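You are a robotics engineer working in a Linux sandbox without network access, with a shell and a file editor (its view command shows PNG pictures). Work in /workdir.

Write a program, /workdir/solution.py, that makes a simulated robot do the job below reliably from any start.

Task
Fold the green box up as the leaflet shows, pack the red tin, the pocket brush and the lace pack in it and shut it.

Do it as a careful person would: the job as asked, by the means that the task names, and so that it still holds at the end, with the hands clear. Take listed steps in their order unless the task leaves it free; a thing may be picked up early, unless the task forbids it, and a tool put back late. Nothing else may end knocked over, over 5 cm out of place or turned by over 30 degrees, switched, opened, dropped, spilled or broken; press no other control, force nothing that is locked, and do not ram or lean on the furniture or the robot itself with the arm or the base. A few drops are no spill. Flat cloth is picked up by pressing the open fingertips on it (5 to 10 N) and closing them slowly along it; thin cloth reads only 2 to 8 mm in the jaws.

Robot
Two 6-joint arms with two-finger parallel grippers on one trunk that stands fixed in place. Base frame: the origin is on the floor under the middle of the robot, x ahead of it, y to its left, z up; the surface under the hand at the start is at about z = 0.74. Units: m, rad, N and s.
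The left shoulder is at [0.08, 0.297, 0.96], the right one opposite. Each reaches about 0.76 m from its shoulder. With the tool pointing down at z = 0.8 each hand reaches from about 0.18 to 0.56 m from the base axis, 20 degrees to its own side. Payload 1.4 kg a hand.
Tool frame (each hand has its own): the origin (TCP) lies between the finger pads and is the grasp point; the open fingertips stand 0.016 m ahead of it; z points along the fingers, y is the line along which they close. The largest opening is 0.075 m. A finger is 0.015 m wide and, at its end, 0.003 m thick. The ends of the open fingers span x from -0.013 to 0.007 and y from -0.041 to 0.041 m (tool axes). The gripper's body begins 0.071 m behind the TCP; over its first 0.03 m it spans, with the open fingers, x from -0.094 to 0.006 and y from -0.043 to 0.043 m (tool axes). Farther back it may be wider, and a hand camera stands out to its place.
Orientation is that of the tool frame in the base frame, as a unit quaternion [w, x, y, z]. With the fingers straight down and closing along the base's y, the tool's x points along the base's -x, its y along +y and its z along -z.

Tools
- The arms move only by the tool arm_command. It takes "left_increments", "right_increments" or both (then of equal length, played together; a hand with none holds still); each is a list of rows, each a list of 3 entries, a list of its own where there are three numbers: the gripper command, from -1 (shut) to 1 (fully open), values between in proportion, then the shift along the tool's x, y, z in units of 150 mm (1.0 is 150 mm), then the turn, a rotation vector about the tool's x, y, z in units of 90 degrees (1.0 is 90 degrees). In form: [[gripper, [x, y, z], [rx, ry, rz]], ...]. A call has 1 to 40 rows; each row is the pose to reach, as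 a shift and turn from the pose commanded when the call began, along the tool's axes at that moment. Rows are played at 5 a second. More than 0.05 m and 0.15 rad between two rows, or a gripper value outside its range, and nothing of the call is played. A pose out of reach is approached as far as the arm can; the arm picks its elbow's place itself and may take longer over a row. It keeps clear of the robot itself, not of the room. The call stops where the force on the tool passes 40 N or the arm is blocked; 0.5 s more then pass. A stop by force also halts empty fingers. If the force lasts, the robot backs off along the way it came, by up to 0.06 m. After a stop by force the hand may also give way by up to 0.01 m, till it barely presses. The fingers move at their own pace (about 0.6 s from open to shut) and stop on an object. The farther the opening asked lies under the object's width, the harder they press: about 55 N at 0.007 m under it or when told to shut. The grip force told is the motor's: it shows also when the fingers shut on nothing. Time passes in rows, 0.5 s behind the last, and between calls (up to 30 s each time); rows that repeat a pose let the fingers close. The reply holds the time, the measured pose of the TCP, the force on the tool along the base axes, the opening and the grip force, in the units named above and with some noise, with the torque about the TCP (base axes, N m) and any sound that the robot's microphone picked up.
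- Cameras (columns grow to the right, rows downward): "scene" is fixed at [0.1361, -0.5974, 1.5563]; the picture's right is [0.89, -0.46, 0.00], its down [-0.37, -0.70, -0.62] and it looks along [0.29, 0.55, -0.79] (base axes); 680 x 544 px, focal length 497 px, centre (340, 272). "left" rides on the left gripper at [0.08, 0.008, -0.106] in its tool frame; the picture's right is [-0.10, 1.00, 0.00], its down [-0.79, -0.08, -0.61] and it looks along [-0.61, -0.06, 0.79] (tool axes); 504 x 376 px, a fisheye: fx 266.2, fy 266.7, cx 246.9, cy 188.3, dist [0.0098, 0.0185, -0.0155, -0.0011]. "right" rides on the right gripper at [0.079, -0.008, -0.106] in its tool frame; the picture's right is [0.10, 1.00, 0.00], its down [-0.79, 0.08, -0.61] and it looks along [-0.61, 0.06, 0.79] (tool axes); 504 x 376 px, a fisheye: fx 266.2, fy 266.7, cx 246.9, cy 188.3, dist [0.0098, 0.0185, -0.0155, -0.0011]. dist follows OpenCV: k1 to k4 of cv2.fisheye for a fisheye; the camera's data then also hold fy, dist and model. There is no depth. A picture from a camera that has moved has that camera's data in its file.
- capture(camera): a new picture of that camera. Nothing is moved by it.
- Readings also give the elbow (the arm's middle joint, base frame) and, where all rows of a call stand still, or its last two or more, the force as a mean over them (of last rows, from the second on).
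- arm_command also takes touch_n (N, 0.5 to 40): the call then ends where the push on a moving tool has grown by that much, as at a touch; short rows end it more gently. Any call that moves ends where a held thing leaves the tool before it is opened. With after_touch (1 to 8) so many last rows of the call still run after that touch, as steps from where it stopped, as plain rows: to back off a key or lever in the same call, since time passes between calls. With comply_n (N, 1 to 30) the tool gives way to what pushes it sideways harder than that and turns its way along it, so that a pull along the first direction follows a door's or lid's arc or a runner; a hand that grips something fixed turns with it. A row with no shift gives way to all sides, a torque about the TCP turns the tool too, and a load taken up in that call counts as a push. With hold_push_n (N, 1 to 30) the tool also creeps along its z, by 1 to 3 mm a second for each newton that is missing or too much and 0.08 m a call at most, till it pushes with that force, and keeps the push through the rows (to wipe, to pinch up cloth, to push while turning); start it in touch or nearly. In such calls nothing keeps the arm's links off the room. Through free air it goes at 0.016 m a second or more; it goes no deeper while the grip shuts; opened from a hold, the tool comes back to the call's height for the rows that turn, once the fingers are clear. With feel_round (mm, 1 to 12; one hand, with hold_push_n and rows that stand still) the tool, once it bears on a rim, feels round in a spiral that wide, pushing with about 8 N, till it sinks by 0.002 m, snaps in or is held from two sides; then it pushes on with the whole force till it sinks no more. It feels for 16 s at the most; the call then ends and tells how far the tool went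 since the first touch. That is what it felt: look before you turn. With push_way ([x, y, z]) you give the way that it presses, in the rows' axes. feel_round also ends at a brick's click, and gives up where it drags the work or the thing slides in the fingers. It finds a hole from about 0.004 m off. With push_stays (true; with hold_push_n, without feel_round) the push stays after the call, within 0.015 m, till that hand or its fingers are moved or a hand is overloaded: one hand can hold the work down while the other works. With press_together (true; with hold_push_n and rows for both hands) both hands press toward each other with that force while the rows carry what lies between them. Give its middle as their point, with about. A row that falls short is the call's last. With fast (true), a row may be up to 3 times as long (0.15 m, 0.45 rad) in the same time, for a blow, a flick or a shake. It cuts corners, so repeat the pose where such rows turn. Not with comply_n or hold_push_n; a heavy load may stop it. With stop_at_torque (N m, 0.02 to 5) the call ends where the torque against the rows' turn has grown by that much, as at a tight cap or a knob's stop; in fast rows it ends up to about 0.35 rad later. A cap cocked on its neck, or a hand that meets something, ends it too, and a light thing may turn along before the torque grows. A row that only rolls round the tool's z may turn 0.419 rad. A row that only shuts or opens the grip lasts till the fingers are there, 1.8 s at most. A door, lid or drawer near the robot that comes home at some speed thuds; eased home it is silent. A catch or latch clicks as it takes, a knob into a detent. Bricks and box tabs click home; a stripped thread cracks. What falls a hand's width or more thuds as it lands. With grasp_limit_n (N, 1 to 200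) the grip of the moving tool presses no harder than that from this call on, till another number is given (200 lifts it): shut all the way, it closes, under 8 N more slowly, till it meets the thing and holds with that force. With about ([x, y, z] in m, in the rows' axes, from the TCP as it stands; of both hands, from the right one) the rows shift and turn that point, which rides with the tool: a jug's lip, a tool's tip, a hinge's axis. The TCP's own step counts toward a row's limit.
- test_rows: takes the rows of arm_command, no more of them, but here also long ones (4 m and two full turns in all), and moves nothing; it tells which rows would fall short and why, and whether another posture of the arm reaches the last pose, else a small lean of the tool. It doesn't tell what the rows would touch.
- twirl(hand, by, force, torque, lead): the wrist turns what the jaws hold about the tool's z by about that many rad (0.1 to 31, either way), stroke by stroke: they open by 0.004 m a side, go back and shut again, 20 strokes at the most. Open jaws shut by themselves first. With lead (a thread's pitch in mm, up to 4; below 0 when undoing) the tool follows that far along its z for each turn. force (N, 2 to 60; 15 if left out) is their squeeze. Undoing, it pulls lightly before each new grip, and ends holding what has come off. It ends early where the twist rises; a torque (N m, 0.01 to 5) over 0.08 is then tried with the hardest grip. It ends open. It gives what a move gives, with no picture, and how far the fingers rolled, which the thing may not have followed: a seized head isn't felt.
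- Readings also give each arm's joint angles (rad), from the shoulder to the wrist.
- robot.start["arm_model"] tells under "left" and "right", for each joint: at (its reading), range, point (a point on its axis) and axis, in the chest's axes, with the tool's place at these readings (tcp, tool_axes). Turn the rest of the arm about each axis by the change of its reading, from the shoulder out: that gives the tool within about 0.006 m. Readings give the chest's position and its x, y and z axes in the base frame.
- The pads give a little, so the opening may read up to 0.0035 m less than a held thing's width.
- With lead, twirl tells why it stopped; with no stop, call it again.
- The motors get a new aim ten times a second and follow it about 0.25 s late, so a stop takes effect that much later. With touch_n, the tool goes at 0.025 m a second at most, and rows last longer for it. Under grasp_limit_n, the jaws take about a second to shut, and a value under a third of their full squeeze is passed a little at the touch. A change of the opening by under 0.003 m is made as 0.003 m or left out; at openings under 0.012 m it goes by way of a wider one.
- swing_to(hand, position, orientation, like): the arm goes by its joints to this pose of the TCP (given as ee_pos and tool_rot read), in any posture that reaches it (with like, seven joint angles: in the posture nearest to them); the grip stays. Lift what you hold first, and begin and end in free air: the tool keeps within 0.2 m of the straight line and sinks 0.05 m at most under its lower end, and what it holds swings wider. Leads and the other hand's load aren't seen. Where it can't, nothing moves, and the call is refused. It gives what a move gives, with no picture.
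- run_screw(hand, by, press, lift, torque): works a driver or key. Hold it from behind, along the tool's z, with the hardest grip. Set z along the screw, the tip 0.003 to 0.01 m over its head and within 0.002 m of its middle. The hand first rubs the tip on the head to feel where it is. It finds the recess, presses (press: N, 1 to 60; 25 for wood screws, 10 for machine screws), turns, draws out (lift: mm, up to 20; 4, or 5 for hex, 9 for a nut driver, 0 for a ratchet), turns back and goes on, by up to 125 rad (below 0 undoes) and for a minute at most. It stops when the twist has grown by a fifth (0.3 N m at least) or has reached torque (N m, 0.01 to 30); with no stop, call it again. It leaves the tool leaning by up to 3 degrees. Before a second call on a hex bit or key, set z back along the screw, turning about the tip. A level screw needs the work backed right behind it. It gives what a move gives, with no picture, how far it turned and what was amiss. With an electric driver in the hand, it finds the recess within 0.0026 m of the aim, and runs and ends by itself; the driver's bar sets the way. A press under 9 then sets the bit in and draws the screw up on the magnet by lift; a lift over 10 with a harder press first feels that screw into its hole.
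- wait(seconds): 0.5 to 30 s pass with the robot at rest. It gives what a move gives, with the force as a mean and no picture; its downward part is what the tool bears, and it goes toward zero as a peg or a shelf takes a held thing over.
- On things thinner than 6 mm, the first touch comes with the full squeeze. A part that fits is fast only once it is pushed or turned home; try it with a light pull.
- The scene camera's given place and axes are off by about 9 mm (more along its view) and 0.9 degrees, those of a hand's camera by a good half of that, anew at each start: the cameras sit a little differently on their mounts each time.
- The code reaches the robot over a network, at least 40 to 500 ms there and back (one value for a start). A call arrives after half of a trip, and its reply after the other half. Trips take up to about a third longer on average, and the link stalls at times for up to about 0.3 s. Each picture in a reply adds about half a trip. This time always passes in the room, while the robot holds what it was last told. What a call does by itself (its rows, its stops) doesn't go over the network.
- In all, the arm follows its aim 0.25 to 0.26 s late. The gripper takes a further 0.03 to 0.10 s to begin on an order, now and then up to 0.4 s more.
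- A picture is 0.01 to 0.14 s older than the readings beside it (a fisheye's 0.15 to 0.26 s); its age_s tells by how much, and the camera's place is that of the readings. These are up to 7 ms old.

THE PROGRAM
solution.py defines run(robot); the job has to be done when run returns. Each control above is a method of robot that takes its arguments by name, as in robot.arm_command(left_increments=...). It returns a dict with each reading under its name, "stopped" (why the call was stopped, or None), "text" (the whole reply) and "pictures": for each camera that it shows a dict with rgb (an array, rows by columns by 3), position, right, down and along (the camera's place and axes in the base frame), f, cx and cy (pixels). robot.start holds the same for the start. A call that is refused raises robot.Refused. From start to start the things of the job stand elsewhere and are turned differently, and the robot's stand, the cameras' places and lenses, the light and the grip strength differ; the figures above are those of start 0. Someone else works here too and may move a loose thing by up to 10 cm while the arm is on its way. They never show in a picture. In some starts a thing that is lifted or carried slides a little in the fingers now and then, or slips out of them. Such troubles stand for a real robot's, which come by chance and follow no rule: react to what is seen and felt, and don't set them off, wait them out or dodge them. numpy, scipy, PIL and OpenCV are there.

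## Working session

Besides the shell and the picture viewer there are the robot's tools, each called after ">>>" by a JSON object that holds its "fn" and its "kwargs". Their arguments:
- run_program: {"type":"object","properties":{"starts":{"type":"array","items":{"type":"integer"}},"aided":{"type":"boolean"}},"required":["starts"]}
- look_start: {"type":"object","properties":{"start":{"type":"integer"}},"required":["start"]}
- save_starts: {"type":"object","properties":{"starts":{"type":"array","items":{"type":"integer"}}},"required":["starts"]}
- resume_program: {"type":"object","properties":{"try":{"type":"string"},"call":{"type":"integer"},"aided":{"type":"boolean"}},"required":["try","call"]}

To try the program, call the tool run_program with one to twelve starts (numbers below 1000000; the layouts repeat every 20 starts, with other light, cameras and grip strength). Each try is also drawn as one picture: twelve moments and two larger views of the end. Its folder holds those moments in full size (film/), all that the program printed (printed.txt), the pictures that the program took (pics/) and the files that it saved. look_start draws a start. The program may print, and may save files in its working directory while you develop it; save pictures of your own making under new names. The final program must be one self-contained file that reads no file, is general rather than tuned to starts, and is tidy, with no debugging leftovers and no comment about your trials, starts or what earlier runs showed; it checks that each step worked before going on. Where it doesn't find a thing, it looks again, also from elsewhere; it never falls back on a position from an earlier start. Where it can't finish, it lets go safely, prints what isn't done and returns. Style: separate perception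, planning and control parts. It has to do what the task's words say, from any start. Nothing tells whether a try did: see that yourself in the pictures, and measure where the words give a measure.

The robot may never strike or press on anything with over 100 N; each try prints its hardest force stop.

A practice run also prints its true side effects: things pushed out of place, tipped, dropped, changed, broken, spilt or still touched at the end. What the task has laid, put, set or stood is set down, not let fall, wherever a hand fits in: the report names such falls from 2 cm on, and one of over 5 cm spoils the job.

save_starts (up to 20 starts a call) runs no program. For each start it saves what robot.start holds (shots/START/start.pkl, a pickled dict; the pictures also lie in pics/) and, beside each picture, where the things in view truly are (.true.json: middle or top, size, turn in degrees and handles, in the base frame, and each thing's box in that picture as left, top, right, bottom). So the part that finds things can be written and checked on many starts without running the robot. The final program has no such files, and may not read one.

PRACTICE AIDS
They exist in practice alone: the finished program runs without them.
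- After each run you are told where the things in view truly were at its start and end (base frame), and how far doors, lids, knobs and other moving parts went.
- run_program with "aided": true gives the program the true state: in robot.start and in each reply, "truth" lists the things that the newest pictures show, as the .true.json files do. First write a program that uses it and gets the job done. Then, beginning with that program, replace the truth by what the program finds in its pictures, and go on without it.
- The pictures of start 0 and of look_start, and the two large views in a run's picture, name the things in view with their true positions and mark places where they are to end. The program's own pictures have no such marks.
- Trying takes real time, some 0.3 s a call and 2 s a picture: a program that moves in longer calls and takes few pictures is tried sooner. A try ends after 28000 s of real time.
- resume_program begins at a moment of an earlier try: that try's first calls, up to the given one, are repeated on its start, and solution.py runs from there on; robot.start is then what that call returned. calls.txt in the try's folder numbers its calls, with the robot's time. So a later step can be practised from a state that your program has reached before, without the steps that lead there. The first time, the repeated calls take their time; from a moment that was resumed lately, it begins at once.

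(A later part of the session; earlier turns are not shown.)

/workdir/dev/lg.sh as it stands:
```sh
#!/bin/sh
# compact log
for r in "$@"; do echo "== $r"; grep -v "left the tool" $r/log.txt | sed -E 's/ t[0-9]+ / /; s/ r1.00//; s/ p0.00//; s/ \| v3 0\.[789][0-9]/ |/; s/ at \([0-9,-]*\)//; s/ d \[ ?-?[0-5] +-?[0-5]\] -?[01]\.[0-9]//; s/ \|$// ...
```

>>> {"fn": "run_program", "kwargs": {"starts": [161,162,165,167,168,169,171,172,175,176,179], "aided": true}}

```text
start 161: the program ran to its end; ended at 1933 s after 948 calls; force stops 0; side effects: none; picture: runs/088_start161/film.png
truly, at the start (base frame, m): green box middle [0.428, -0.223, 0.741], turned 145.0 degrees; red tin middle [0.513, 0.211, 0.757], turned -119.0 degrees; green box inside top [0.427, -0.224, 0.743], turned 145.0 degrees; pocket brush middle [0.588, 0.17, 0.758], turned -119.0 degrees; lace pack middle [0.658, 0.132, 0.756], turned -119.0 degrees; green box right side middle [0.329, -0.154, 0.741], turned to 0.0 degrees (shut 90.0, open 0.0); green box right front ear middle [0.391, -0.066, 0.741], turned to -0.0 degrees (shut 90.0, open 0.0); green box right back ear middle [0.268, -0.242, 0.741], turned to 0.0 degrees (shut 90.0, open 0.0); green box front wall middle [0.492, -0.132, 0.741], turned to -0.0 degrees (shut 90.0, open 0.0); green box back wall middle [0.364, -0.314, 0.741], turned to -0.0 degrees (shut 90.0, open 0.0); green box wall top middle [0.51, -0.106, 0.741], turned to -0.0 degrees (shut 90.0, open 0.0); green box inner wall middle [0.529, -0.08, 0.741], turned to -0.0 degrees (shut 90.0, open 0.0); green box right lid wing middle [0.212, -0.34, 0.741], turned to 0.0 degrees (shut 90.0, open 0.0); green box left side middle [0.527, -0.292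, 0.741], turned to -0.0 degrees (shut 90.0, open 0.0); green box lid middle [0.304, -0.4, 0.741], turned to -0.0 degrees (shut 90.0, open 0.0); green box left front ear middle [0.589, -0.204, 0.741], turned to -0.0 degrees (shut 90.0, open 0.0)
truly, at the end (base frame, m): green box middle [0.392, -0.11, 0.741], turned -173.0 degrees
truly, parts that move: green box right side turns from 90 (shut) to 0 (open) degrees: 0 at the start, 0 to 151.6 on the way, 89.7 at the end; green box right front ear turns from 90 (shut) to 0 (open) degrees: -0 at the start, -40.7 to 151.6 on the way, 89.6 at the end; green box right back ear turns from 90 (shut) to 0 (open) degrees: 0 at the start, -41.1 to 151.1 on the way, 89.5 at the end; green box front wall turns from 90 (shut) to 0 (open) degrees: -0 at the start, -1.4 to 90.7 on the way, 89.5 at the end; green box back wall turns from 90 (shut) to 0 (open) degrees: -0 at the start, -0.6 to 90.4 on the way, 87.8 at the end; green box wall top turns from 90 (shut) to 0 (open) degrees: -0 at the start, -3.6 to 97.6 on the way, 93.5 at the end; green box inner wall turns from 90 (shut) to 0 (open) degrees: -0 at the start, -0 to 110.2 on the way, 85.8 at the end; green box right lid wing turns from 90 (shut) to 0 (open) degrees: 0 at the start, 0 to 155.7 on the way, 92.4 at the end
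END fr90 ri94 in86 ba88 li91 fl88 s+90 fe+90 be+90 w+92 s-90 fe-90 be-90 w-93

start 162: the program ran to its end; ended at 2280 s after 950 calls; force stops 0; side effects: none; picture: runs/088_start162/film.png
truly, at the start (base frame, m): green box middle [0.414, -0.163, 0.741], turned 143.0 degrees; red tin middle [0.558, 0.245, 0.757], turned 114.0 degrees; green box inside top [0.413, -0.164, 0.743], turned 143.0 degrees; pocket brush middle [0.48, 0.21, 0.758], turned 114.0 degrees; lace pack middle [0.407, 0.178, 0.756], turned 114.0 degrees; green box right side middle [0.318, -0.09, 0.741], turned to -0.0 degrees (shut 90.0, open 0.0); green box right back ear middle [0.253, -0.175, 0.741], turned to 0.0 degrees (shut 90.0, open 0.0); green box right front ear middle [0.384, -0.004, 0.741], turned to -0.0 degrees (shut 90.0, open 0.0); green box back wall middle [0.347, -0.251, 0.741], turned to -0.0 degrees (shut 90.0, open 0.0); green box right lid wing middle [0.193, -0.271, 0.741], turned to 0.0 degrees (shut 90.0, open 0.0); green box front wall middle [0.481, -0.075, 0.741], turned to -0.0 degrees (shut 90.0, open 0.0); green box lid middle [0.282, -0.335, 0.741], turned to 0.0 degrees (shut 90.0, open 0.0); green box wall top middle [0.501, -0.049, 0.741], turned to -0.0 degrees (shut 90.0, open 0.0); green box inner wall middle [0.52, -0.024, 0.741], turned to -0.0 degrees (shut 90.0, open 0.0); green box left side middle [0.51, -0.236, 0.741], turned to 0.0 degrees (shut 90.0, open 0.0); green box left back ear middle [0.444, -0.322, 0.741], turned to 0.0 degrees (shut 90.0, open 0.0)
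truly, at the end (base frame, m): green box middle [0.397, -0.113, 0.741], turned -173.0 degrees; green box inside top [0.397, -0.114, 0.743], turned -173.0 degrees; pocket brush middle [0.372, -0.148, 0.753], turned -173.0 degrees; green box right back ear middle [0.345, -0.198, 0.77], turned to 89.5 degrees (shut 90.0, open 0.0)
truly, parts that move: green box right side turns from 90 (shut) to 0 (open) degrees: -0 at the start, -0 to 156 on the way, 90.2 at the end; green box right back ear turns from 90 (shut) to 0 (open) degrees: 0 at the start, -56.7 to 151.5 on the way, 89.5 at the end; green box right front ear turns from 90 (shut) to 0 (open) degrees: -0 at the start, -56.4 to 150.3 on the way, 89.6 at the end; green box back wall turns from 90 (shut) to 0 (open) degrees: -0 at the start, -1.1 to 90.4 on the way, 87.8 at the end; green box right lid wing turns from 90 (shut) to 0 (open) degrees: 0 at the start, 0 to 157.3 on the way, 93.5 at the end; green box front wall turns from 90 (shut) to 0 (open) degrees: -0 at the start, -0.9 to 90.6 on the way, 89.5 at the end; green box lid turns from 90 (shut) to 0 (open) degrees: 0 at the start, -0.6 to 91.7 on the way, 91.7 at the end; green box wall top turns from 90 (shut) to 0 (open) degrees: -0 at the start, -3.1 to 97.9 on the way, 93.9 at the end
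END fr90 ri94 in85 ba88 li92 fl88 s+90 fe+90 be+90 w+94 s-90 fe-90 be-90 w-93

start 165: the program ran to its end; ended at 2405 s after 987 calls; force stops 0; side effects: none; picture: runs/088_start165/film.png
truly, at the start (base frame, m): green box middle [0.453, -0.288, 0.741], turned -167.0 degrees; red tin middle [0.592, 0.113, 0.757], turned 38.0 degrees; green box inside top [0.454, -0.29, 0.743], turned -167.0 degrees; pocket brush middle [0.54, 0.18, 0.758], turned 38.0 degrees; lace pack middle [0.49, 0.243, 0.756], turned 38.0 degrees; green box right front ear middle [0.312, -0.21, 0.741], turned to -0.0 degrees (shut 90.0, open 0.0); green box front wall middle [0.429, -0.18, 0.741], turned to -0.0 degrees (shut 90.0, open 0.0); green box wall top middle [0.422, -0.149, 0.741], turned to -0.0 degrees (shut 90.0, open 0.0); green box inner wall middle [0.415, -0.118, 0.741], turned to 0.0 degrees (shut 90.0, open 0.0); green box right side middle [0.336, -0.315, 0.741], turned to -0.0 degrees (shut 90.0, open 0.0); green box left front ear middle [0.547, -0.157, 0.741], turned to -0.0 degrees (shut 90.0, open 0.0); green box right back ear middle [0.36, -0.42, 0.741], turned to 0.0 degrees (shut 90.0, open 0.0); green box left side middle [0.571, -0.262, 0.741], turned to -0.0 degrees (shut 90.0, open 0.0); green box back wall middle [0.478, -0.396, 0.741], turned to -0.0 degrees (shut 90.0, open 0.0); green box left back ear middle [0.595, -0.367, 0.741], turned to 0.0 degrees (shut 90.0, open 0.0); green box right lid wing middle [0.395, -0.527, 0.741], turned to 0.0 degrees (shut 90.0, open 0.0)
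truly, at the end (base frame, m): green box middle [0.396, -0.108, 0.741], turned -173.0 degrees
truly, parts that move: green box right front ear turns from 90 (shut) to 0 (open) degrees: -0 at the start, -52.8 to 150.8 on the way, 89.6 at the end; green box front wall turns from 90 (shut) to 0 (open) degrees: -0 at the start, -1.8 to 90.5 on the way, 89.5 at the end; green box wall top turns from 90 (shut) to 0 (open) degrees: -0 at the start, -4.2 to 97.2 on the way, 93.6 at the end; green box inner wall turns from 90 (shut) to 0 (open) degrees: 0 at the start, 0 to 110.3 on the way, 85.6 at the end; green box right side turns from 90 (shut) to 0 (open) degrees: -0 at the start, -0 to 154.9 on the way, 90.3 at the end; green box left front ear turns from 90 (shut) to 0 (open) degrees: -0 at the start, -30.1 to 150.9 on the way, 89.6 at the end; green box right back ear turns from 90 (shut) to 0 (open) degrees: 0 at the start, -53.1 to 150.6 on the way, 89.5 at the end; green box left side turns from 90 (shut) to 0 (open) degrees: -0 at the start, -0 to 148.8 on the way, 89.7 at the end
END fr90 ri94 in86 ba88 li92 fl88 s+90 fe+90 be+90 w+94 s-90 fe-90 be-90 w-96

start 167: the program ran to its end; ended at 2466 s after 1136 calls; force stops 0; side effects: none; picture: runs/088_start167/film.png
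truly, at the start (base frame, m): green box middle [0.417, -0.069, 0.741], turned 163.0 degrees; red tin middle [0.513, 0.316, 0.757], turned -138.0 degrees; green box inside top [0.416, -0.071, 0.743], turned 163.0 degrees; pocket brush middle [0.57, 0.253, 0.758], turned -138.0 degrees; lace pack middle [0.623, 0.193, 0.756], turned -138.0 degrees; green box right side middle [0.301, -0.034, 0.741], turned to -0.0 degrees (shut 90.0, open 0.0); green box right back ear middle [0.27, -0.137, 0.741], turned to 0.0 degrees (shut 90.0, open 0.0); green box back wall middle [0.385, -0.175, 0.741], turned to -0.0 degrees (shut 90.0, open 0.0); green box right front ear middle [0.332, 0.069, 0.741], turned to -0.0 degrees (shut 90.0, open 0.0); green box right lid wing middle [0.249, -0.248, 0.741], turned to 0.0 degrees (shut 90.0, open 0.0); green box front wall middle [0.449, 0.037, 0.741], turned to -0.0 degrees (shut 90.0, open 0.0); green box lid middle [0.355, -0.276, 0.741], turned to 0.0 degrees (shut 90.0, open 0.0); green box left side middle [0.532, -0.104, 0.741], turned to 0.0 degrees (shut 90.0, open 0.0); green box left back ear middle [0.501, -0.207, 0.741], turned to 0.0 degrees (shut 90.0, open 0.0); green box wall top middle [0.458, 0.068, 0.741], turned to -0.0 degrees (shut 90.0, open 0.0); green box inner wall middle [0.467, 0.099, 0.741], turned to -0.0 degrees (shut 90.0, open 0.0)
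truly, at the end (base frame, m): green box middle [0.406, -0.084, 0.741], turned -174.0 degrees; green box right back ear middle [0.353, -0.169, 0.77], turned to 89.5 degrees (shut 90.0, open 0.0)
truly, parts that move: green box right side turns from 90 (shut) to 0 (open) degrees: -0 at the start, -0 to 149.3 on the way, 90.1 at the end; green box right back ear turns from 90 (shut) to 0 (open) degrees: 0 at the start, -32.4 to 151.4 on the way, 89.5 at the end; green box back wall turns from 90 (shut) to 0 (open) degrees: -0 at the start, -0.2 to 90.4 on the way, 87.8 at the end; green box right front ear turns from 90 (shut) to 0 (open) degrees: -0 at the start, -32 to 151 on the way, 89.6 at the end; green box right lid wing turns from 90 (shut) to 0 (open) degrees: 0 at the start, 0 to 156.7 on the way, 91.5 at the end; green box front wall turns from 90 (shut) to 0 (open) degrees: -0 at the start, -1.8 to 91 on the way, 89.5 at the end; green box lid turns from 90 (shut) to 0 (open) degrees: 0 at the start, -0.5 to 91.8 on the way, 91.8 at the end; green box left side turns from 90 (shut) to 0 (open) degrees: 0 at the start, 0 to 145.2 on the way, 89.6 at the end
END fr90 ri93 in86 ba88 li92 fl88 s+90 fe+90 be+90 w+92 s-90 fe-90 be-90 w-92

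start 168: the program ran to its end; ended at 2249 s after 1047 calls; force stops 0; side effects: none; picture: runs/088_start168/film.png
truly, at the start (base frame, m): green box middle [0.483, -0.057, 0.741], turned -165.0 degrees; red tin middle [0.542, 0.251, 0.757], turned -106.0 degrees; green box inside top [0.483, -0.058, 0.743], turned -165.0 degrees; pocket brush middle [0.624, 0.228, 0.758], turned -106.0 degrees; lace pack middle [0.701, 0.205, 0.756], turned -106.0 degrees; green box right front ear middle [0.338, 0.015, 0.741], turned to -0.0 degrees (shut 90.0, open 0.0); green box right side middle [0.367, -0.089, 0.741], turned to -0.0 degrees (shut 90.0, open 0.0); green box right back ear middle [0.395, -0.192, 0.741], turned to 0.0 degrees (shut 90.0, open 0.0); green box front wall middle [0.453, 0.05, 0.741], turned to -0.0 degrees (shut 90.0, open 0.0); green box inner wall middle [0.436, 0.112, 0.741], turned to -0.0 degrees (shut 90.0, open 0.0); green box wall top middle [0.445, 0.081, 0.741], turned to -0.0 degrees (shut 90.0, open 0.0); green box back wall middle [0.512, -0.163, 0.741], turned to -0.0 degrees (shut 90.0, open 0.0); green box right lid wing middle [0.436, -0.298, 0.741], turned to 0.0 degrees (shut 90.0, open 0.0); goods board middle [0.614, 0.23, 0.744], turned -106.0 degrees; green box left front ear middle [0.57, 0.079, 0.741], turned to -0.0 degrees (shut 90.0, open 0.0); green box left side middle [0.599, -0.025, 0.741], turned to 0.0 degrees (shut 90.0, open 0.0)
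truly, at the end (base frame, m): green box middle [0.396, -0.075, 0.741], turned -167.0 degrees
truly, parts that move: green box right front ear turns from 90 (shut) to 0 (open) degrees: -0 at the start, -59.5 to 151.6 on the way, 89.6 at the end; green box right side turns from 90 (shut) to 0 (open) degrees: -0 at the start, -0 to 157 on the way, 90 at the end; green box right back ear turns from 90 (shut) to 0 (open) degrees: 0 at the start, -59.8 to 150.9 on the way, 89.5 at the end; green box front wall turns from 90 (shut) to 0 (open) degrees: -0 at the start, -1.8 to 90.6 on the way, 89.5 at the end; green box inner wall turns from 90 (shut) to 0 (open) degrees: -0 at the start, -0 to 109.9 on the way, 85.1 at the end; green box wall top turns from 90 (shut) to 0 (open) degrees: -0 at the start, -4.1 to 98.1 on the way, 94.2 at the end; green box back wall turns from 90 (shut) to 0 (open) degrees: -0 at the start, -0.5 to 90.4 on the way, 87.8 at the end; green box right lid wing turns from 90 (shut) to 0 (open) degrees: 0 at the start, 0 to 156.7 on the way, 92.9 at the end
END fr90 ri94 in85 ba88 li92 fl88 s+90 fe+90 be+90 w+93 s-90 fe-90 be-90 w-96

start 169: the program ran to its end; ended at 2045 s after 1016 calls; force stops 0; side effects: none; picture: runs/088_start169/film.png
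truly, at the start (base frame, m): green box middle [0.337, -0.175, 0.741], turned 155.0 degrees; red tin middle [0.486, 0.283, 0.757], turned 175.0 degrees; green box inside top [0.337, -0.177, 0.743], turned 155.0 degrees; pocket brush middle [0.478, 0.198, 0.758], turned 175.0 degrees; lace pack middle [0.471, 0.119, 0.756], turned 175.0 degrees; green box front wall middle [0.385, -0.075, 0.741], turned to -0.0 degrees (shut 90.0, open 0.0); green box left side middle [0.446, -0.227, 0.741], turned to -0.0 degrees (shut 90.0, open 0.0); green box wall top middle [0.399, -0.046, 0.741], turned to -0.0 degrees (shut 90.0, open 0.0); green box back wall middle [0.29, -0.275, 0.741], turned to -0.0 degrees (shut 90.0, open 0.0); green box right side middle [0.229, -0.123, 0.741], turned to -0.0 degrees (shut 90.0, open 0.0); green box left front ear middle [0.493, -0.13, 0.741], turned to -0.0 degrees (shut 90.0, open 0.0); green box inner wall middle [0.413, -0.017, 0.741], turned to -0.0 degrees (shut 90.0, open 0.0); green box right front ear middle [0.275, -0.026, 0.741], turned to -0.0 degrees (shut 90.0, open 0.0); green box left back ear middle [0.4, -0.324, 0.741], turned to 0.0 degrees (shut 90.0, open 0.0); green box right back ear middle [0.182, -0.221, 0.741], turned to 0.0 degrees (shut 90.0, open 0.0); green box lid middle [0.244, -0.371, 0.741], turned to 0.0 degrees (shut 90.0, open 0.0)
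truly, at the end (base frame, m): green box middle [0.369, -0.104, 0.741], turned 178.0 degrees; red tin middle [0.412, -0.114, 0.752], turned 23.0 degrees; green box inside top [0.369, -0.105, 0.743], turned 178.0 degrees; pocket brush middle [0.464, 0.171, 0.758], turned 177.0 degrees; lace pack middle [0.448, 0.129, 0.756], turned 172.0 degrees; green box right lid wing middle [0.277, -0.274, 0.847], turned to 94.8 degrees (shut 90.0, open 0.0); green box lid flap middle [0.36, -0.338, 0.899], turned to 72.6 degrees (shut 90.0, open 0.0); goods board middle [0.479, 0.208, 0.744], turned 175.0 degrees
truly, parts that move: green box front wall turns from 90 (shut) to 0 (open) degrees: -0 at the start, -1.6 to 90.9 on the way, 89.6 at the end; green box left side turns from 90 (shut) to 0 (open) degrees: -0 at the start, -0 to 149 on the way, 89.8 at the end; green box wall top turns from 90 (shut) to 0 (open) degrees: -0 at the start, -4 to 97.3 on the way, 94.7 at the end; green box back wall turns from 90 (shut) to 0 (open) degrees: -0 at the start, -0.8 to 88.9 on the way, 39.6 at the end; green box right side turns from 90 (shut) to 0 (open) degrees: -0 at the start, -0 to 159.1 on the way, 91.2 at the end; green box left front ear turns from 90 (shut) to 0 (open) degrees: -0 at the start, -30.9 to 151.8 on the way, 89.6 at the end; green box inner wall turns from 90 (shut) to 0 (open) degrees: -0 at the start, -0 to 110.1 on the way, 84.6 at the end; green box right front ear turns from 90 (shut) to 0 (open) degrees: -0 at the start, -66.3 to 149.4 on the way, 89.6 at the end
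FAILED pack the pocket brush does not get into the box
END fr90 ri95 in85 ba40 fl73 s+91 fe+90 be+88 w+95 s-90 fe-90 be-89 w-95

start 171: the program ran to its end; ended at 2240 s after 961 calls; force stops 0; side effects: none; picture: runs/088_start171/film.png
truly, at the start (base frame, m): green box middle [0.441, -0.197, 0.741], turned -179.0 degrees; red tin middle [0.593, 0.067, 0.757], turned 79.0 degrees; green box inside top [0.441, -0.199, 0.743], turned -179.0 degrees; pocket brush middle [0.51, 0.084, 0.758], turned 79.0 degrees; lace pack middle [0.432, 0.1, 0.756], turned 79.0 degrees; green box right side middle [0.32, -0.2, 0.741], turned to -0.0 degrees (shut 90.0, open 0.0); green box right front ear middle [0.318, -0.092, 0.741], turned to -0.0 degrees (shut 90.0, open 0.0); green box front wall middle [0.439, -0.086, 0.741], turned to -0.0 degrees (shut 90.0, open 0.0); green box right back ear middle [0.322, -0.307, 0.741], turned to 0.0 degrees (shut 90.0, open 0.0); green box wall top middle [0.438, -0.054, 0.741], turned to -0.0 degrees (shut 90.0, open 0.0); green box back wall middle [0.443, -0.308, 0.741], turned to -0.0 degrees (shut 90.0, open 0.0); green box inner wall middle [0.437, -0.022, 0.741], turned to 0.0 degrees (shut 90.0, open 0.0); green box left side middle [0.561, -0.195, 0.741], turned to -0.0 degrees (shut 90.0, open 0.0); green box left front ear middle [0.559, -0.087, 0.741], turned to -0.0 degrees (shut 90.0, open 0.0); green box right lid wing middle [0.336, -0.419, 0.741], turned to 0.0 degrees (shut 90.0, open 0.0); green box left back ear middle [0.563, -0.302, 0.741], turned to 0.0 degrees (shut 90.0, open 0.0)
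truly, at the end (base frame, m): green box middle [0.379, -0.125, 0.741], turned -167.0 degrees
truly, parts that move: green box right side turns from 90 (shut) to 0 (open) degrees: -0 at the start, -0 to 159.9 on the way, 90.2 at the end; green box right front ear turns from 90 (shut) to 0 (open) degrees: -0 at the start, -69.9 to 151.1 on the way, 89.6 at the end; green box front wall turns from 90 (shut) to 0 (open) degrees: -0 at the start, -2 to 90.8 on the way, 89.5 at the end; green box right back ear turns from 90 (shut) to 0 (open) degrees: 0 at the start, -70.2 to 147.9 on the way, 89.5 at the end; green box wall top turns from 90 (shut) to 0 (open) degrees: -0 at the start, -4.5 to 97.1 on the way, 91.9 at the end; green box back wall turns from 90 (shut) to 0 (open) degrees: -0 at the start, -1.6 to 90.4 on the way, 87.9 at the end; green box inner wall turns from 90 (shut) to 0 (open) degrees: 0 at the start, 0 to 110.6 on the way, 87.4 at the end; green box left side turns from 90 (shut) to 0 (open) degrees: -0 at the start, -0 to 158.2 on the way, 91.2 at the end
END fr90 ri92 in87 ba88 li94 fl86 s+90 fe+90 be+90 w+91 s-91 fe-90 be-90 w-96

start 172: the program ran to its end; ended at 1149 s after 551 calls; force stops 0; side effects: none; picture: runs/088_start172/film.png
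truly, at the start (base frame, m): green box middle [0.47, -0.167, 0.741], turned 164.0 degrees; red tin middle [0.423, 0.208, 0.757], turned -118.0 degrees; green box inside top [0.469, -0.169, 0.743], turned 164.0 degrees; pocket brush middle [0.497, 0.167, 0.758], turned -118.0 degrees; lace pack middle [0.568, 0.129, 0.756], turned -118.0 degrees; green box right side middle [0.354, -0.134, 0.741], turned to -0.0 degrees (shut 90.0, open 0.0); green box right front ear middle [0.383, -0.031, 0.741], turned to -0.0 degrees (shut 90.0, open 0.0); green box right back ear middle [0.324, -0.238, 0.741], turned to 0.0 degrees (shut 90.0, open 0.0); green box front wall middle [0.5, -0.06, 0.741], turned to -0.0 degrees (shut 90.0, open 0.0); green box wall top middle [0.509, -0.029, 0.741], turned to -0.0 degrees (shut 90.0, open 0.0); green box back wall middle [0.439, -0.274, 0.741], turned to -0.0 degrees (shut 90.0, open 0.0); green box inner wall middle [0.517, 0.001, 0.741], turned to -0.0 degrees (shut 90.0, open 0.0); goods board middle [0.489, 0.172, 0.744], turned -118.0 degrees; green box right lid wing middle [0.304, -0.348, 0.741], turned to 0.0 degrees (shut 90.0, open 0.0); green box left side middle [0.586, -0.2, 0.741], turned to 0.0 degrees (shut 90.0, open 0.0); green box lid middle [0.411, -0.375, 0.741], turned to 0.0 degrees (shut 90.0, open 0.0)
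truly, at the end (base frame, m): green box middle [0.346, -0.101, 0.742], turned 171.0 degrees; red tin middle [0.423, 0.208, 0.757], turned -118.0 degrees; green box inside top [0.346, -0.102, 0.743], turned 171.0 degrees; pocket brush middle [0.497, 0.167, 0.758], turned -118.0 degrees; lace pack middle [0.568, 0.129, 0.756], turned -118.0 degrees; green box lid flap middle [0.294, -0.413, 0.742], turned to 0.4 degrees (shut 90.0, open 0.0); green box right lid wing middle [0.202, -0.299, 0.742], turned to 0.1 degrees (shut 90.0, open 0.0); green box lid middle [0.31, -0.314, 0.742], turned to -0.0 degrees (shut 90.0, open 0.0); green box left lid wing middle [0.418, -0.335, 0.742], turned to 0.2 degrees (shut 90.0, open 0.0); green box back wall middle [0.328, -0.21, 0.742], turned to 0.0 degrees (shut 90.0, open 0.0); green box right back ear middle [0.272, -0.168, 0.77], turned to 88.5 degrees (shut 90.0, open 0.0)
truly, parts that move: green box right side turns from 90 (shut) to 0 (open) degrees: -0 at the start, -0 to 156.6 on the way, 91.3 at the end; green box right front ear turns from 90 (shut) to 0 (open) degrees: -0 at the start, -58.2 to 151.2 on the way, 89 at the end; green box right back ear turns from 90 (shut) to 0 (open) degrees: 0 at the start, -58.4 to 151.2 on the way, 88.5 at the end; green box front wall turns from 90 (shut) to 0 (open) degrees: -0 at the start, -1.9 to 90.7 on the way, 51.8 at the end; green box wall top turns from 90 (shut) to 0 (open) degrees: -0 at the start, -4.4 to 81.2 on the way, 46.2 at the end; green box back wall turns from 90 (shut) to 0 (open) degrees: -0 at the start, -0.6 to 0.1 on the way, 0 at the end; green box inner wall turns from 90 (shut) to 0 (open) degrees: -0 at the start, -0 to 69.9 on the way, 37.2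 at the end; green box right lid wing turns from 90 (shut) to 0 (open) degrees: 0 at the start, 0 to 0.2 on the way, 0.1 at the end
FAILED roll_front the box cannot be made out
END fr52 ri46 in37 s+91 fe+89 be+88 s-91 fe-89 be-89

start 175: the program ran to its end; ended at 2111 s after 910 calls; force stops 0; side effects: none; picture: runs/088_start175/film.png
truly, at the start (base frame, m): green box middle [0.421, -0.168, 0.741], turned 149.0 degrees; red tin middle [0.497, 0.257, 0.757], turned 106.0 degrees; green box inside top [0.42, -0.17, 0.743], turned 149.0 degrees; pocket brush middle [0.416, 0.234, 0.758], turned 106.0 degrees; lace pack middle [0.339, 0.213, 0.756], turned 106.0 degrees; green box right side middle [0.318, -0.106, 0.741], turned to -0.0 degrees (shut 90.0, open 0.0); green box right front ear middle [0.374, -0.014, 0.741], turned to -0.0 degrees (shut 90.0, open 0.0); goods board middle [0.425, 0.237, 0.744], turned 106.0 degrees; green box right back ear middle [0.262, -0.198, 0.741], turned to 0.0 degrees (shut 90.0, open 0.0); green box front wall middle [0.479, -0.074, 0.741], turned to -0.0 degrees (shut 90.0, open 0.0); green box wall top middle [0.496, -0.046, 0.741], turned to -0.0 degrees (shut 90.0, open 0.0); green box back wall middle [0.363, -0.263, 0.741], turned to -0.0 degrees (shut 90.0, open 0.0); green box inner wall middle [0.512, -0.019, 0.741], turned to 0.0 degrees (shut 90.0, open 0.0); green box right lid wing middle [0.213, -0.299, 0.741], turned to 0.0 degrees (shut 90.0, open 0.0); green box left side middle [0.524, -0.231, 0.741], turned to -0.0 degrees (shut 90.0, open 0.0); green box left front ear middle [0.58, -0.139, 0.741], turned to -0.0 degrees (shut 90.0, open 0.0)
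truly, at the end (base frame, m): green box middle [0.401, -0.093, 0.741], turned -176.0 degrees; goods board middle [0.425, 0.237, 0.744], turned 106.0 degrees
truly, parts that move: green box right side turns from 90 (shut) to 0 (open) degrees: -0 at the start, -0 to 154.3 on the way, 90.2 at the end; green box right front ear turns from 90 (shut) to 0 (open) degrees: -0 at the start, -50.4 to 152 on the way, 89.6 at the end; green box right back ear turns from 90 (shut) to 0 (open) degrees: 0 at the start, -50.7 to 151.8 on the way, 89.5 at the end; green box front wall turns from 90 (shut) to 0 (open) degrees: -0 at the start, -1.5 to 91.1 on the way, 89.5 at the end; green box wall top turns from 90 (shut) to 0 (open) degrees: -0 at the start, -3.9 to 98 on the way, 94 at the end; green box back wall turns from 90 (shut) to 0 (open) degrees: -0 at the start, -1.7 to 90.4 on the way, 88 at the end; green box inner wall turns from 90 (shut) to 0 (open) degrees: 0 at the start, 0 to 110.4 on the way, 85.3 at the end; green box right lid wing turns from 90 (shut) to 0 (open) degrees: 0 at the start, 0 to 155.6 on the way, 92.3 at the end
END fr90 ri94 in85 ba88 li94 fl85 s+90 fe+90 be+90 w+92 s-90 fe-90 be-90 w-93

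start 176: the program ran to its end; ended at 2367 s after 925 calls; force stops 0; side effects: none; picture: runs/088_start176/film.png
truly, at the start (base frame, m): green box middle [0.397, -0.063, 0.741], turned -143.0 degrees; red tin middle [0.366, 0.227, 0.757], turned -99.0 degrees; green box inside top [0.398, -0.064, 0.743], turned -143.0 degrees; pocket brush middle [0.45, 0.213, 0.758], turned -99.0 degrees; lace pack middle [0.529, 0.2, 0.756], turned -99.0 degrees; green box right front ear middle [0.236, -0.051, 0.741], turned to -0.0 degrees (shut 90.0, open 0.0); green box front wall middle [0.33, 0.025, 0.741], turned to -0.0 degrees (shut 90.0, open 0.0); goods board middle [0.44, 0.214, 0.744], turned -99.0 degrees; green box right side middle [0.301, -0.136, 0.741], turned to -0.0 degrees (shut 90.0, open 0.0); green box wall top middle [0.31, 0.051, 0.741], turned to -0.0 degrees (shut 90.0, open 0.0); green box inner wall middle [0.291, 0.076, 0.741], turned to 0.0 degrees (shut 90.0, open 0.0); green box left front ear middle [0.427, 0.096, 0.741], turned to -0.0 degrees (shut 90.0, open 0.0); green box right back ear middle [0.367, -0.222, 0.741], turned to 0.0 degrees (shut 90.0, open 0.0); green box back wall middle [0.465, -0.151, 0.741], turned to -0.0 degrees (shut 90.0, open 0.0); green box left side middle [0.493, 0.01, 0.741], turned to -0.0 degrees (shut 90.0, open 0.0); green box left back ear middle [0.558, -0.075, 0.741], turned to 0.0 degrees (shut 90.0, open 0.0)
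truly, at the end (base frame, m): green box middle [0.384, -0.097, 0.741], turned -175.0 degrees; green box inside top [0.384, -0.099, 0.743], turned -175.0 degrees; goods board middle [0.44, 0.214, 0.744], turned -99.0 degrees; green box right back ear middle [0.33, -0.181, 0.77], turned to 89.5 degrees (shut 90.0, open 0.0)
truly, parts that move: green box right front ear turns from 90 (shut) to 0 (open) degrees: -0 at the start, -65.2 to 151 on the way, 89.6 at the end; green box front wall turns from 90 (shut) to 0 (open) degrees: -0 at the start, -1.2 to 90.5 on the way, 89.5 at the end; green box right side turns from 90 (shut) to 0 (open) degrees: -0 at the start, -0 to 158.5 on the way, 90 at the end; green box wall top turns from 90 (shut) to 0 (open) degrees: -0 at the start, -3.5 to 98.4 on the way, 94 at the end; green box inner wall turns from 90 (shut) to 0 (open) degrees: 0 at the start, 0 to 110.3 on the way, 85.3 at the end; green box left front ear turns from 90 (shut) to 0 (open) degrees: -0 at the start, -57.6 to 151.1 on the way, 89.6 at the end; green box right back ear turns from 90 (shut) to 0 (open) degrees: 0 at the start, -65.5 to 149.6 on the way, 89.5 at the end; green box back wall turns from 90 (shut) to 0 (open) degrees: -0 at the start, -0.3 to 90.4 on the way, 87.8 at the end
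END fr90 ri94 in85 ba88 li92 fl88 s+90 fe+90 be+90 w+96 s-91 fe-90 be-90 w-96

start 179: the program ran to its end; ended at 1950 s after 919 calls; force stops 0; side effects: none; picture: runs/088_start179/film.png
truly, at the start (base frame, m): green box middle [0.313, -0.161, 0.741], turned -167.0 degrees; red tin middle [0.386, 0.136, 0.757], turned 92.0 degrees; green box inside top [0.313, -0.163, 0.743], turned -167.0 degrees; pocket brush middle [0.301, 0.133, 0.758], turned 92.0 degrees; lace pack middle [0.221, 0.131, 0.756], turned 92.0 degrees; goods board middle [0.311, 0.134, 0.744], turned 92.0 degrees; green box front wall middle [0.289, -0.053, 0.741], turned to -0.0 degrees (shut 90.0, open 0.0); green box wall top middle [0.282, -0.021, 0.741], turned to -0.0 degrees (shut 90.0, open 0.0); green box inner wall middle [0.275, 0.01, 0.741], turned to -0.0 degrees (shut 90.0, open 0.0); green box left side middle [0.431, -0.135, 0.741], turned to 0.0 degrees (shut 90.0, open 0.0); green box right side middle [0.195, -0.187, 0.741], turned to -0.0 degrees (shut 90.0, open 0.0); green box left front ear middle [0.407, -0.03, 0.741], turned to -0.0 degrees (shut 90.0, open 0.0); green box right front ear middle [0.172, -0.082, 0.741], turned to -0.0 degrees (shut 90.0, open 0.0); green box back wall middle [0.337, -0.269, 0.741], turned to -0.0 degrees (shut 90.0, open 0.0); green box left back ear middle [0.454, -0.24, 0.741], turned to 0.0 degrees (shut 90.0, open 0.0); green box right back ear middle [0.219, -0.292, 0.741], turned to 0.0 degrees (shut 90.0, open 0.0)
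truly, at the end (base frame, m): green box middle [0.38, -0.137, 0.742], turned 155.0 degrees; red tin middle [0.386, 0.136, 0.757], turned 92.0 degrees; green box inside top [0.379, -0.139, 0.743], turned 155.0 degrees; pocket brush middle [0.301, 0.133, 0.758], turned 92.0 degrees; lace pack middle [0.221, 0.131, 0.756], turned 92.0 degrees; green box lid flap middle [0.246, -0.425, 0.742], turned to 1.2 degrees (shut 90.0, open 0.0); green box right lid wing middle [0.188, -0.291, 0.742], turned to 0.3 degrees (shut 90.0, open 0.0); goods board middle [0.311, 0.134, 0.744], turned 92.0 degrees; green box lid middle [0.289, -0.333, 0.741], turned to 0.1 degrees (shut 90.0, open 0.0)
truly, parts that move: green box front wall turns from 90 (shut) to 0 (open) degrees: -0 at the start, -0.6 to 91.1 on the way, 16 at the end; green box wall top turns from 90 (shut) to 0 (open) degrees: -0 at the start, -0.7 to 13.9 on the way, 7 at the end; green box inner wall turns from 90 (shut) to 0 (open) degrees: -0 at the start, -0 to 154.4 on the way, 90.8 at the end; green box left side turns from 90 (shut) to 0 (open) degrees: 0 at the start, 0 to 159.8 on the way, 91.9 at the end; green box right side turns from 90 (shut) to 0 (open) degrees: -0 at the start, -0 to 159.2 on the way, 91.9 at the end; green box left front ear turns from 90 (shut) to 0 (open) degrees: -0 at the start, -68.9 to 151.7 on the way, 89.3 at the end; green box right front ear turns from 90 (shut) to 0 (open) degrees: -0 at the start, -66.7 to 150.7 on the way, 88 at the end; green box back wall turns from 90 (shut) to 0 (open) degrees: -0 at the start, -1.8 to 0.5 on the way, -0.2 at the end
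FAILED roll_front the front wall does not stay up
END fr16 ri7 in91 s+92 fe+88 be+87 s-92 fe-89 be-88
```

```bash
cd /workdir; for r in 169 172 179; do sh dev/lg.sh runs/088_start$r | tr ';' '\n' | awk '/DONE turn_ears/{p=1} p' | cut -c1-150 | tr '\n' ';'; echo; echo; done
```

```text
364 DONE turn_ears s+92 fe+88 be+88 s-89 fe-89 be-89;385 o37 pry r r0.87 p0.45#2: in13;406 o39 pry r r0.86 p0.45#2: in16;422 o41 drag r p0.07#77: ;  ! 486 heard: click, click;505 o44 roll l r0.99 p0.17#4 pin: fr88 ri94 in91 fe+86 TRUE ri80 in99 | v5 0.94 d [-4 -7] -0.5;526 o46 seat r#0: ri97 in89 | v5 0.95;527 DONE roll_front fr90 ri95 in84 s+91 fe+90 be+87 s-90 fe-90 be-88;544 o48 drag r p0.20#7:  | d [6 3] 0.4;565 o50 pry r#45: fl21 TRUE fl18;582 o52 swing r#15: fl74;603 o54 pry r r0.74 p0.44#15: w+5;624 o56 pry r r0.90 p0.44#15: w+10;645 o58 pry r r0.97 p0.44#15: w+30;664 o60 swing r#0: w+75;680 o62 fold r#0: w+96;704 o64 pry r#45 ~3: w-22 | v4 0.84;723 o66 swing r#0: w-75;739 o68 fold r p0.10#30: w-99 TRUE w-95;740 DONE crease_lid fr90 ri95 in85 fl72 s+91 fe+90 be+87 w+95 s-90 fe-90 be-88 w-95;765 o71 lift r p0.10#18 pin: ba19 li-2 be+88;796 o74 raise r p0.10#18 pin: ba40 li-1 fl72;797 DONE raise_back fr90 ri95 in85 ba40 fl73 s+91 fe+90 be+88 w+95 s-90 fe-90 be-89 w-95;808 o75 goods red tin [-103.8 -389.3   17. ] 0;  transfer pick left 0.84 (0, 0, 8);  item drift 3;827 o78 goods red tin [-45.6   7.7   9. ] 0;832 o79 goods pocket brush [ -89.3 -276.8   18.5] 0;  transfer rake left 0.93 (0.02, 10, 0);  item drift 21;842 o81 goods pocket brush [ -90.6 -278.5   18.5] 0;  transfer rake left 0.93 (0.02, 10, 0);  item drift 23;852 o83 goods pocket brush [ -91.9 -278.1   18.5] 0;  transfer rake left 0.93 (0.02, 10, 0);  item drift 21;862 o85 goods pocket brush [ -91.1 -279.7   18.5] 0;  transfer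 rake left 0.93 (0.02, 10, 0);  item drift 23;872 o87 goods pocket brush [ -90.5 -279.3   18.5] 0;  transfer rake left 0.93 (0.02, 10, 0);  item drift 23;882 o89 goods pocket brush [ -89.8 -278.8   18.5] 0;  transfer rake left 0.93 (0.02, 10, 0);  item drift 23;892 o91 goods pocket brush [ -91.2 -278.5   18.5] 0;  transfer rake left 0.93 (0.02, 10, 0);  item drift 21;902 o93 goods pocket brush [ -90.4 -278.1   18.5] 0;  transfer rake left 0.93 (0.02, 10, 0);  item drift 23;912 o95 goods pocket brush [ -91.7 -277.7   18.5] 0;916 o96 goods lace pack [ -93.4 -225.7   16.5] 0;  transfer rake left 0.87 (0.02, 20, 0);  item drift 7;926 o98 goods lace pack [ -81.6 -232.3   16.5] 0;  transfer rake left 0.87 (np.float64(0.01888373147452043), 20, 0);  item drift 9;936 o100 goods lace pack [ -72.  -236.9   16.5] 0;940 o101 goods pocket brush [ -88.7 -279.5   18.5] 0;  transfer rake left 0.77 (0.02, 10, 0);  item drift 21;950 o103 goods pocket brush [ -89.9 -279.1   18.5] 0;  transfer rake left 0.77 (0.02, 10, 0);  item drift 23;960 o105 goods pocket brush [ -89.3 -278.7   18.5] 0;  transfer rake left 0.93 (0.02, 10, 0);  item drift None;967 o107 goods pocket brush [ -87.3 -278.6   18.5] 0;  transfer rake left 0.92 (0.02, 10, 0);  item drift 23;977 o109 goods pocket brush [ -88.6 -278.3   18.5] 0;  transfer rake left 0.77 (0.02, 10, 0);  item drift 23;987 o111 goods pocket brush [ -89.9 -277.9   18.5] 0;  transfer rake left 0.77 (0.02, 10, 0);  item drift None;994 o113 goods pocket brush [ -91.2 -279.6   18.5] 0;  transfer rake left 0.93 (0.02, 10, 0);  item drift 23;1004 o115 goods pocket brush [ -90.5 -279.2   18.5] 0;  transfer rake left 0.93 (0.02, 10, 0);  item drift 23;1014 o117 goods pocket brush [ -89.8 -278.7   18.5] 0;FAILED the pocket brush does not get into the box;;

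414 DONE turn_ears s+92 fe+89 be+89 s-90 fe-89 be-89;435 o41 pry r r0.91 p0.50#5: in14;456 o43 pry r r0.89 p0.50#5: in15;472 o45 drag r r0.97#75:  | d [-5  6] 0.6;  stopped left off its path [ -3.7  -1.9 -33.4];FAILED the box cannot be made out;;

410 DONE turn_ears s+92 fe+89 be+88 s-90 fe-89 be-89;426 o43 drag r#60: ;447 o45 pry r r0.92 p0.50#5: in14;463 o47 drag r r0.66#75:  | d [-6  3] 0.1;  ! 504 left hand out of reach, approached as far as the arm can: row 3 (row 3: the arm would meet the other arm; short by 0.006 m and 0.017;  stopped left hand out of reach, approached as far as  [-12.8 -10.3 -12.9];517 o50 roll l r0.46 p0.23#6 pin ~4: fr44 in35 TRUE fr51 in16 | v3 0.65 d [ 13 151] 0.6;534 o52 drag r p0.01#0:  TRUE in15;558 o55 flatten l r0.90#1 pin ~MOVED: fr53 ri-13 in29 TRUE ri1 in15 | v4 0.81 d [ 0 37] -2.7;575 o57 drag r p0.30#86:  TRUE ri1 in15;  stopped left off its path [ -5.1  -2.1 -20.7];619 o60 roll l r0.65#0 pin: ri-17 in32 TRUE ri1 in16 | v4 0.82 d [-2 30] -0.9;636 o62 drag r#0:  TRUE ri1 in16;666 o65 flatten l r0.89#1 pin: fr11 ri68 in24 s-86 TRUE fr23 ri2 in88;683 o67 drag r#0:  TRUE fr23 ri2 in88;704 o70 roll l r0.72 p0.08#2 pin ~MOVED: ri64 in31 TRUE fr23 ri2 in88;787 o73 roll l r0.72 p0.08#2 pin: fr18 ri37 in59 s+91 s-92 TRUE fr21 ri5 in89 | v5 0.85 d [  2 -18] -0.1;  stopped left off its path [ -7.9 -12.  -28.4];850 o76 roll l r0.76 p0.08#2 pin ~5: fr13 ri30 in68 fe+88 fe-87 TRUE fr16 ri7 in89 | v4 0.83 d [ 0 21] 0.3;  stopped left off its path [ -6.1 -10.3 -27. ];917 o79 roll l r0.72 p0.08#2 pin ~3: ri25 in75 fe-89 TRUE ri7 in91 | v5 0.83 d [ 3 32] 1.7;FAILED the front wall does not stay up;;
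```

```bash
cd /workdir && for r in 161 162 165 167 168 171 175 176; do echo -n "$r: "; sh dev/lg.sh runs/088_start$r | tr ';' '\n' | awk '/DONE turn_ears/{p=1;next} /DONE roll_front/{p=0} p' | grep -v heard | cut -c1-110 | tr '\n' ';'; echo; done
```

```text
161: 385 o36 pry r r0.89 p0.45#2 ~3: in13;406 o38 pry r r0.89 p0.45#2 ~3: in16;422 o40 drag r p0.01#75 ~3: ;501 o43 roll l r0.91 p0.08#2 pin ~7: fr88 ri93 in90 s+92 TRUE ri81 in98 | v5 0.82 d [-3 -7] -0.8;522 o45 seat r#0: ri96 | v5 0.82;
162: 406 o37 pry r r0.94 p0.50#5: in14;427 o39 pry r r0.92 p0.50#5: in19;443 o41 drag r r0.93#75: ;522 o44 roll l r0.80 p0.08#2 pin ~4: fr88 ri93 in91 fe+86 TRUE ri80 in99 | v5 0.92;543 o46 seat r#0: ri95 TRUE in85 | v5 0.95;
165: 394 o37 pry r r0.87 p0.45#2: in13;415 o39 pry r r0.85 p0.45#2: in16;431 o41 drag r r0.95#75: ;513 o44 roll l r0.90 p0.08#2 pin: fr89 ri92 in90 TRUE ri80 in99 | v5 0.90 d [ 1 -9] -0.7;534 o46 seat r#0: ri95 | v5 0.94;
167: 512 o45 pry r r0.88 p0.45#2 ~3: in12;533 o47 pry r r0.87 p0.45#2: in14;549 o49 drag r r0.72 p0.15#78: in13;627 o52 roll l r0.81#0 pin ~4 ~4: fr88 ri90 in90 s+91 fe+85 s-89 TRUE ri80 in99 | v5 0.85;648 o54 seat r#0: s+89 | v5 0.90;
168: 485 o47 pry r r0.91 p0.50#5: in13;506 o49 pry r r0.84 p0.45#2: ;522 o51 drag r#75: ;602 o54 roll l r0.59#0 pin ~3: fr87 ri97 in89 TRUE fr90 ri80 in99 | v5 0.90 d [ 0 -7] -0.0;623 o56 seat r#0: fr89 ri99 in88 | v5 0.94;
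171: 413 o39 pry r r0.90 p0.45#2 ~3: in14;434 o41 pry r r0.88 p0.45#2: ;450 o43 drag r p0.01#60: s-91;530 o46 roll l r0.36 p0.17#4 pin: fr89 ri93 in90 TRUE ri78 in101 | v5 0.87 d [ 4 -9] 1.0;551 o48 seat r#0: ri97 | v5 0.93;
175: 361 o33 pry r r0.90 p0.45#2 ~4: in14;382 o35 pry r r0.88 p0.45#2 ~3: in10;403 o37 pry r r0.91 p0.50#5: in18;419 o39 drag r p0.01#60: ;497 o42 roll l r0.65#0 pin ~4: fr89 ri95 in91 s-90 TRUE ri80 in99 | v5 0.90 d [ 4 -8] 0.2;518 o44 seat r#0 ~3: ri99 in88 | v5 0.91;
176: 360 o33 pry r r0.91 p0.50#5: in14;381 o35 pry r r0.83 p0.45#2: in18;397 o37 drag r r0.84 p0.06#76:  | d [-6  4] -0.1;476 o40 roll l r0.94 p0.08#2 pin ~3: fr87 ri96 in90 TRUE ri80 in99 | v5 0.88 d [ 0 -8] -0.5;497 o42 seat r#0: ri98 in88 | v5 0.90;
```

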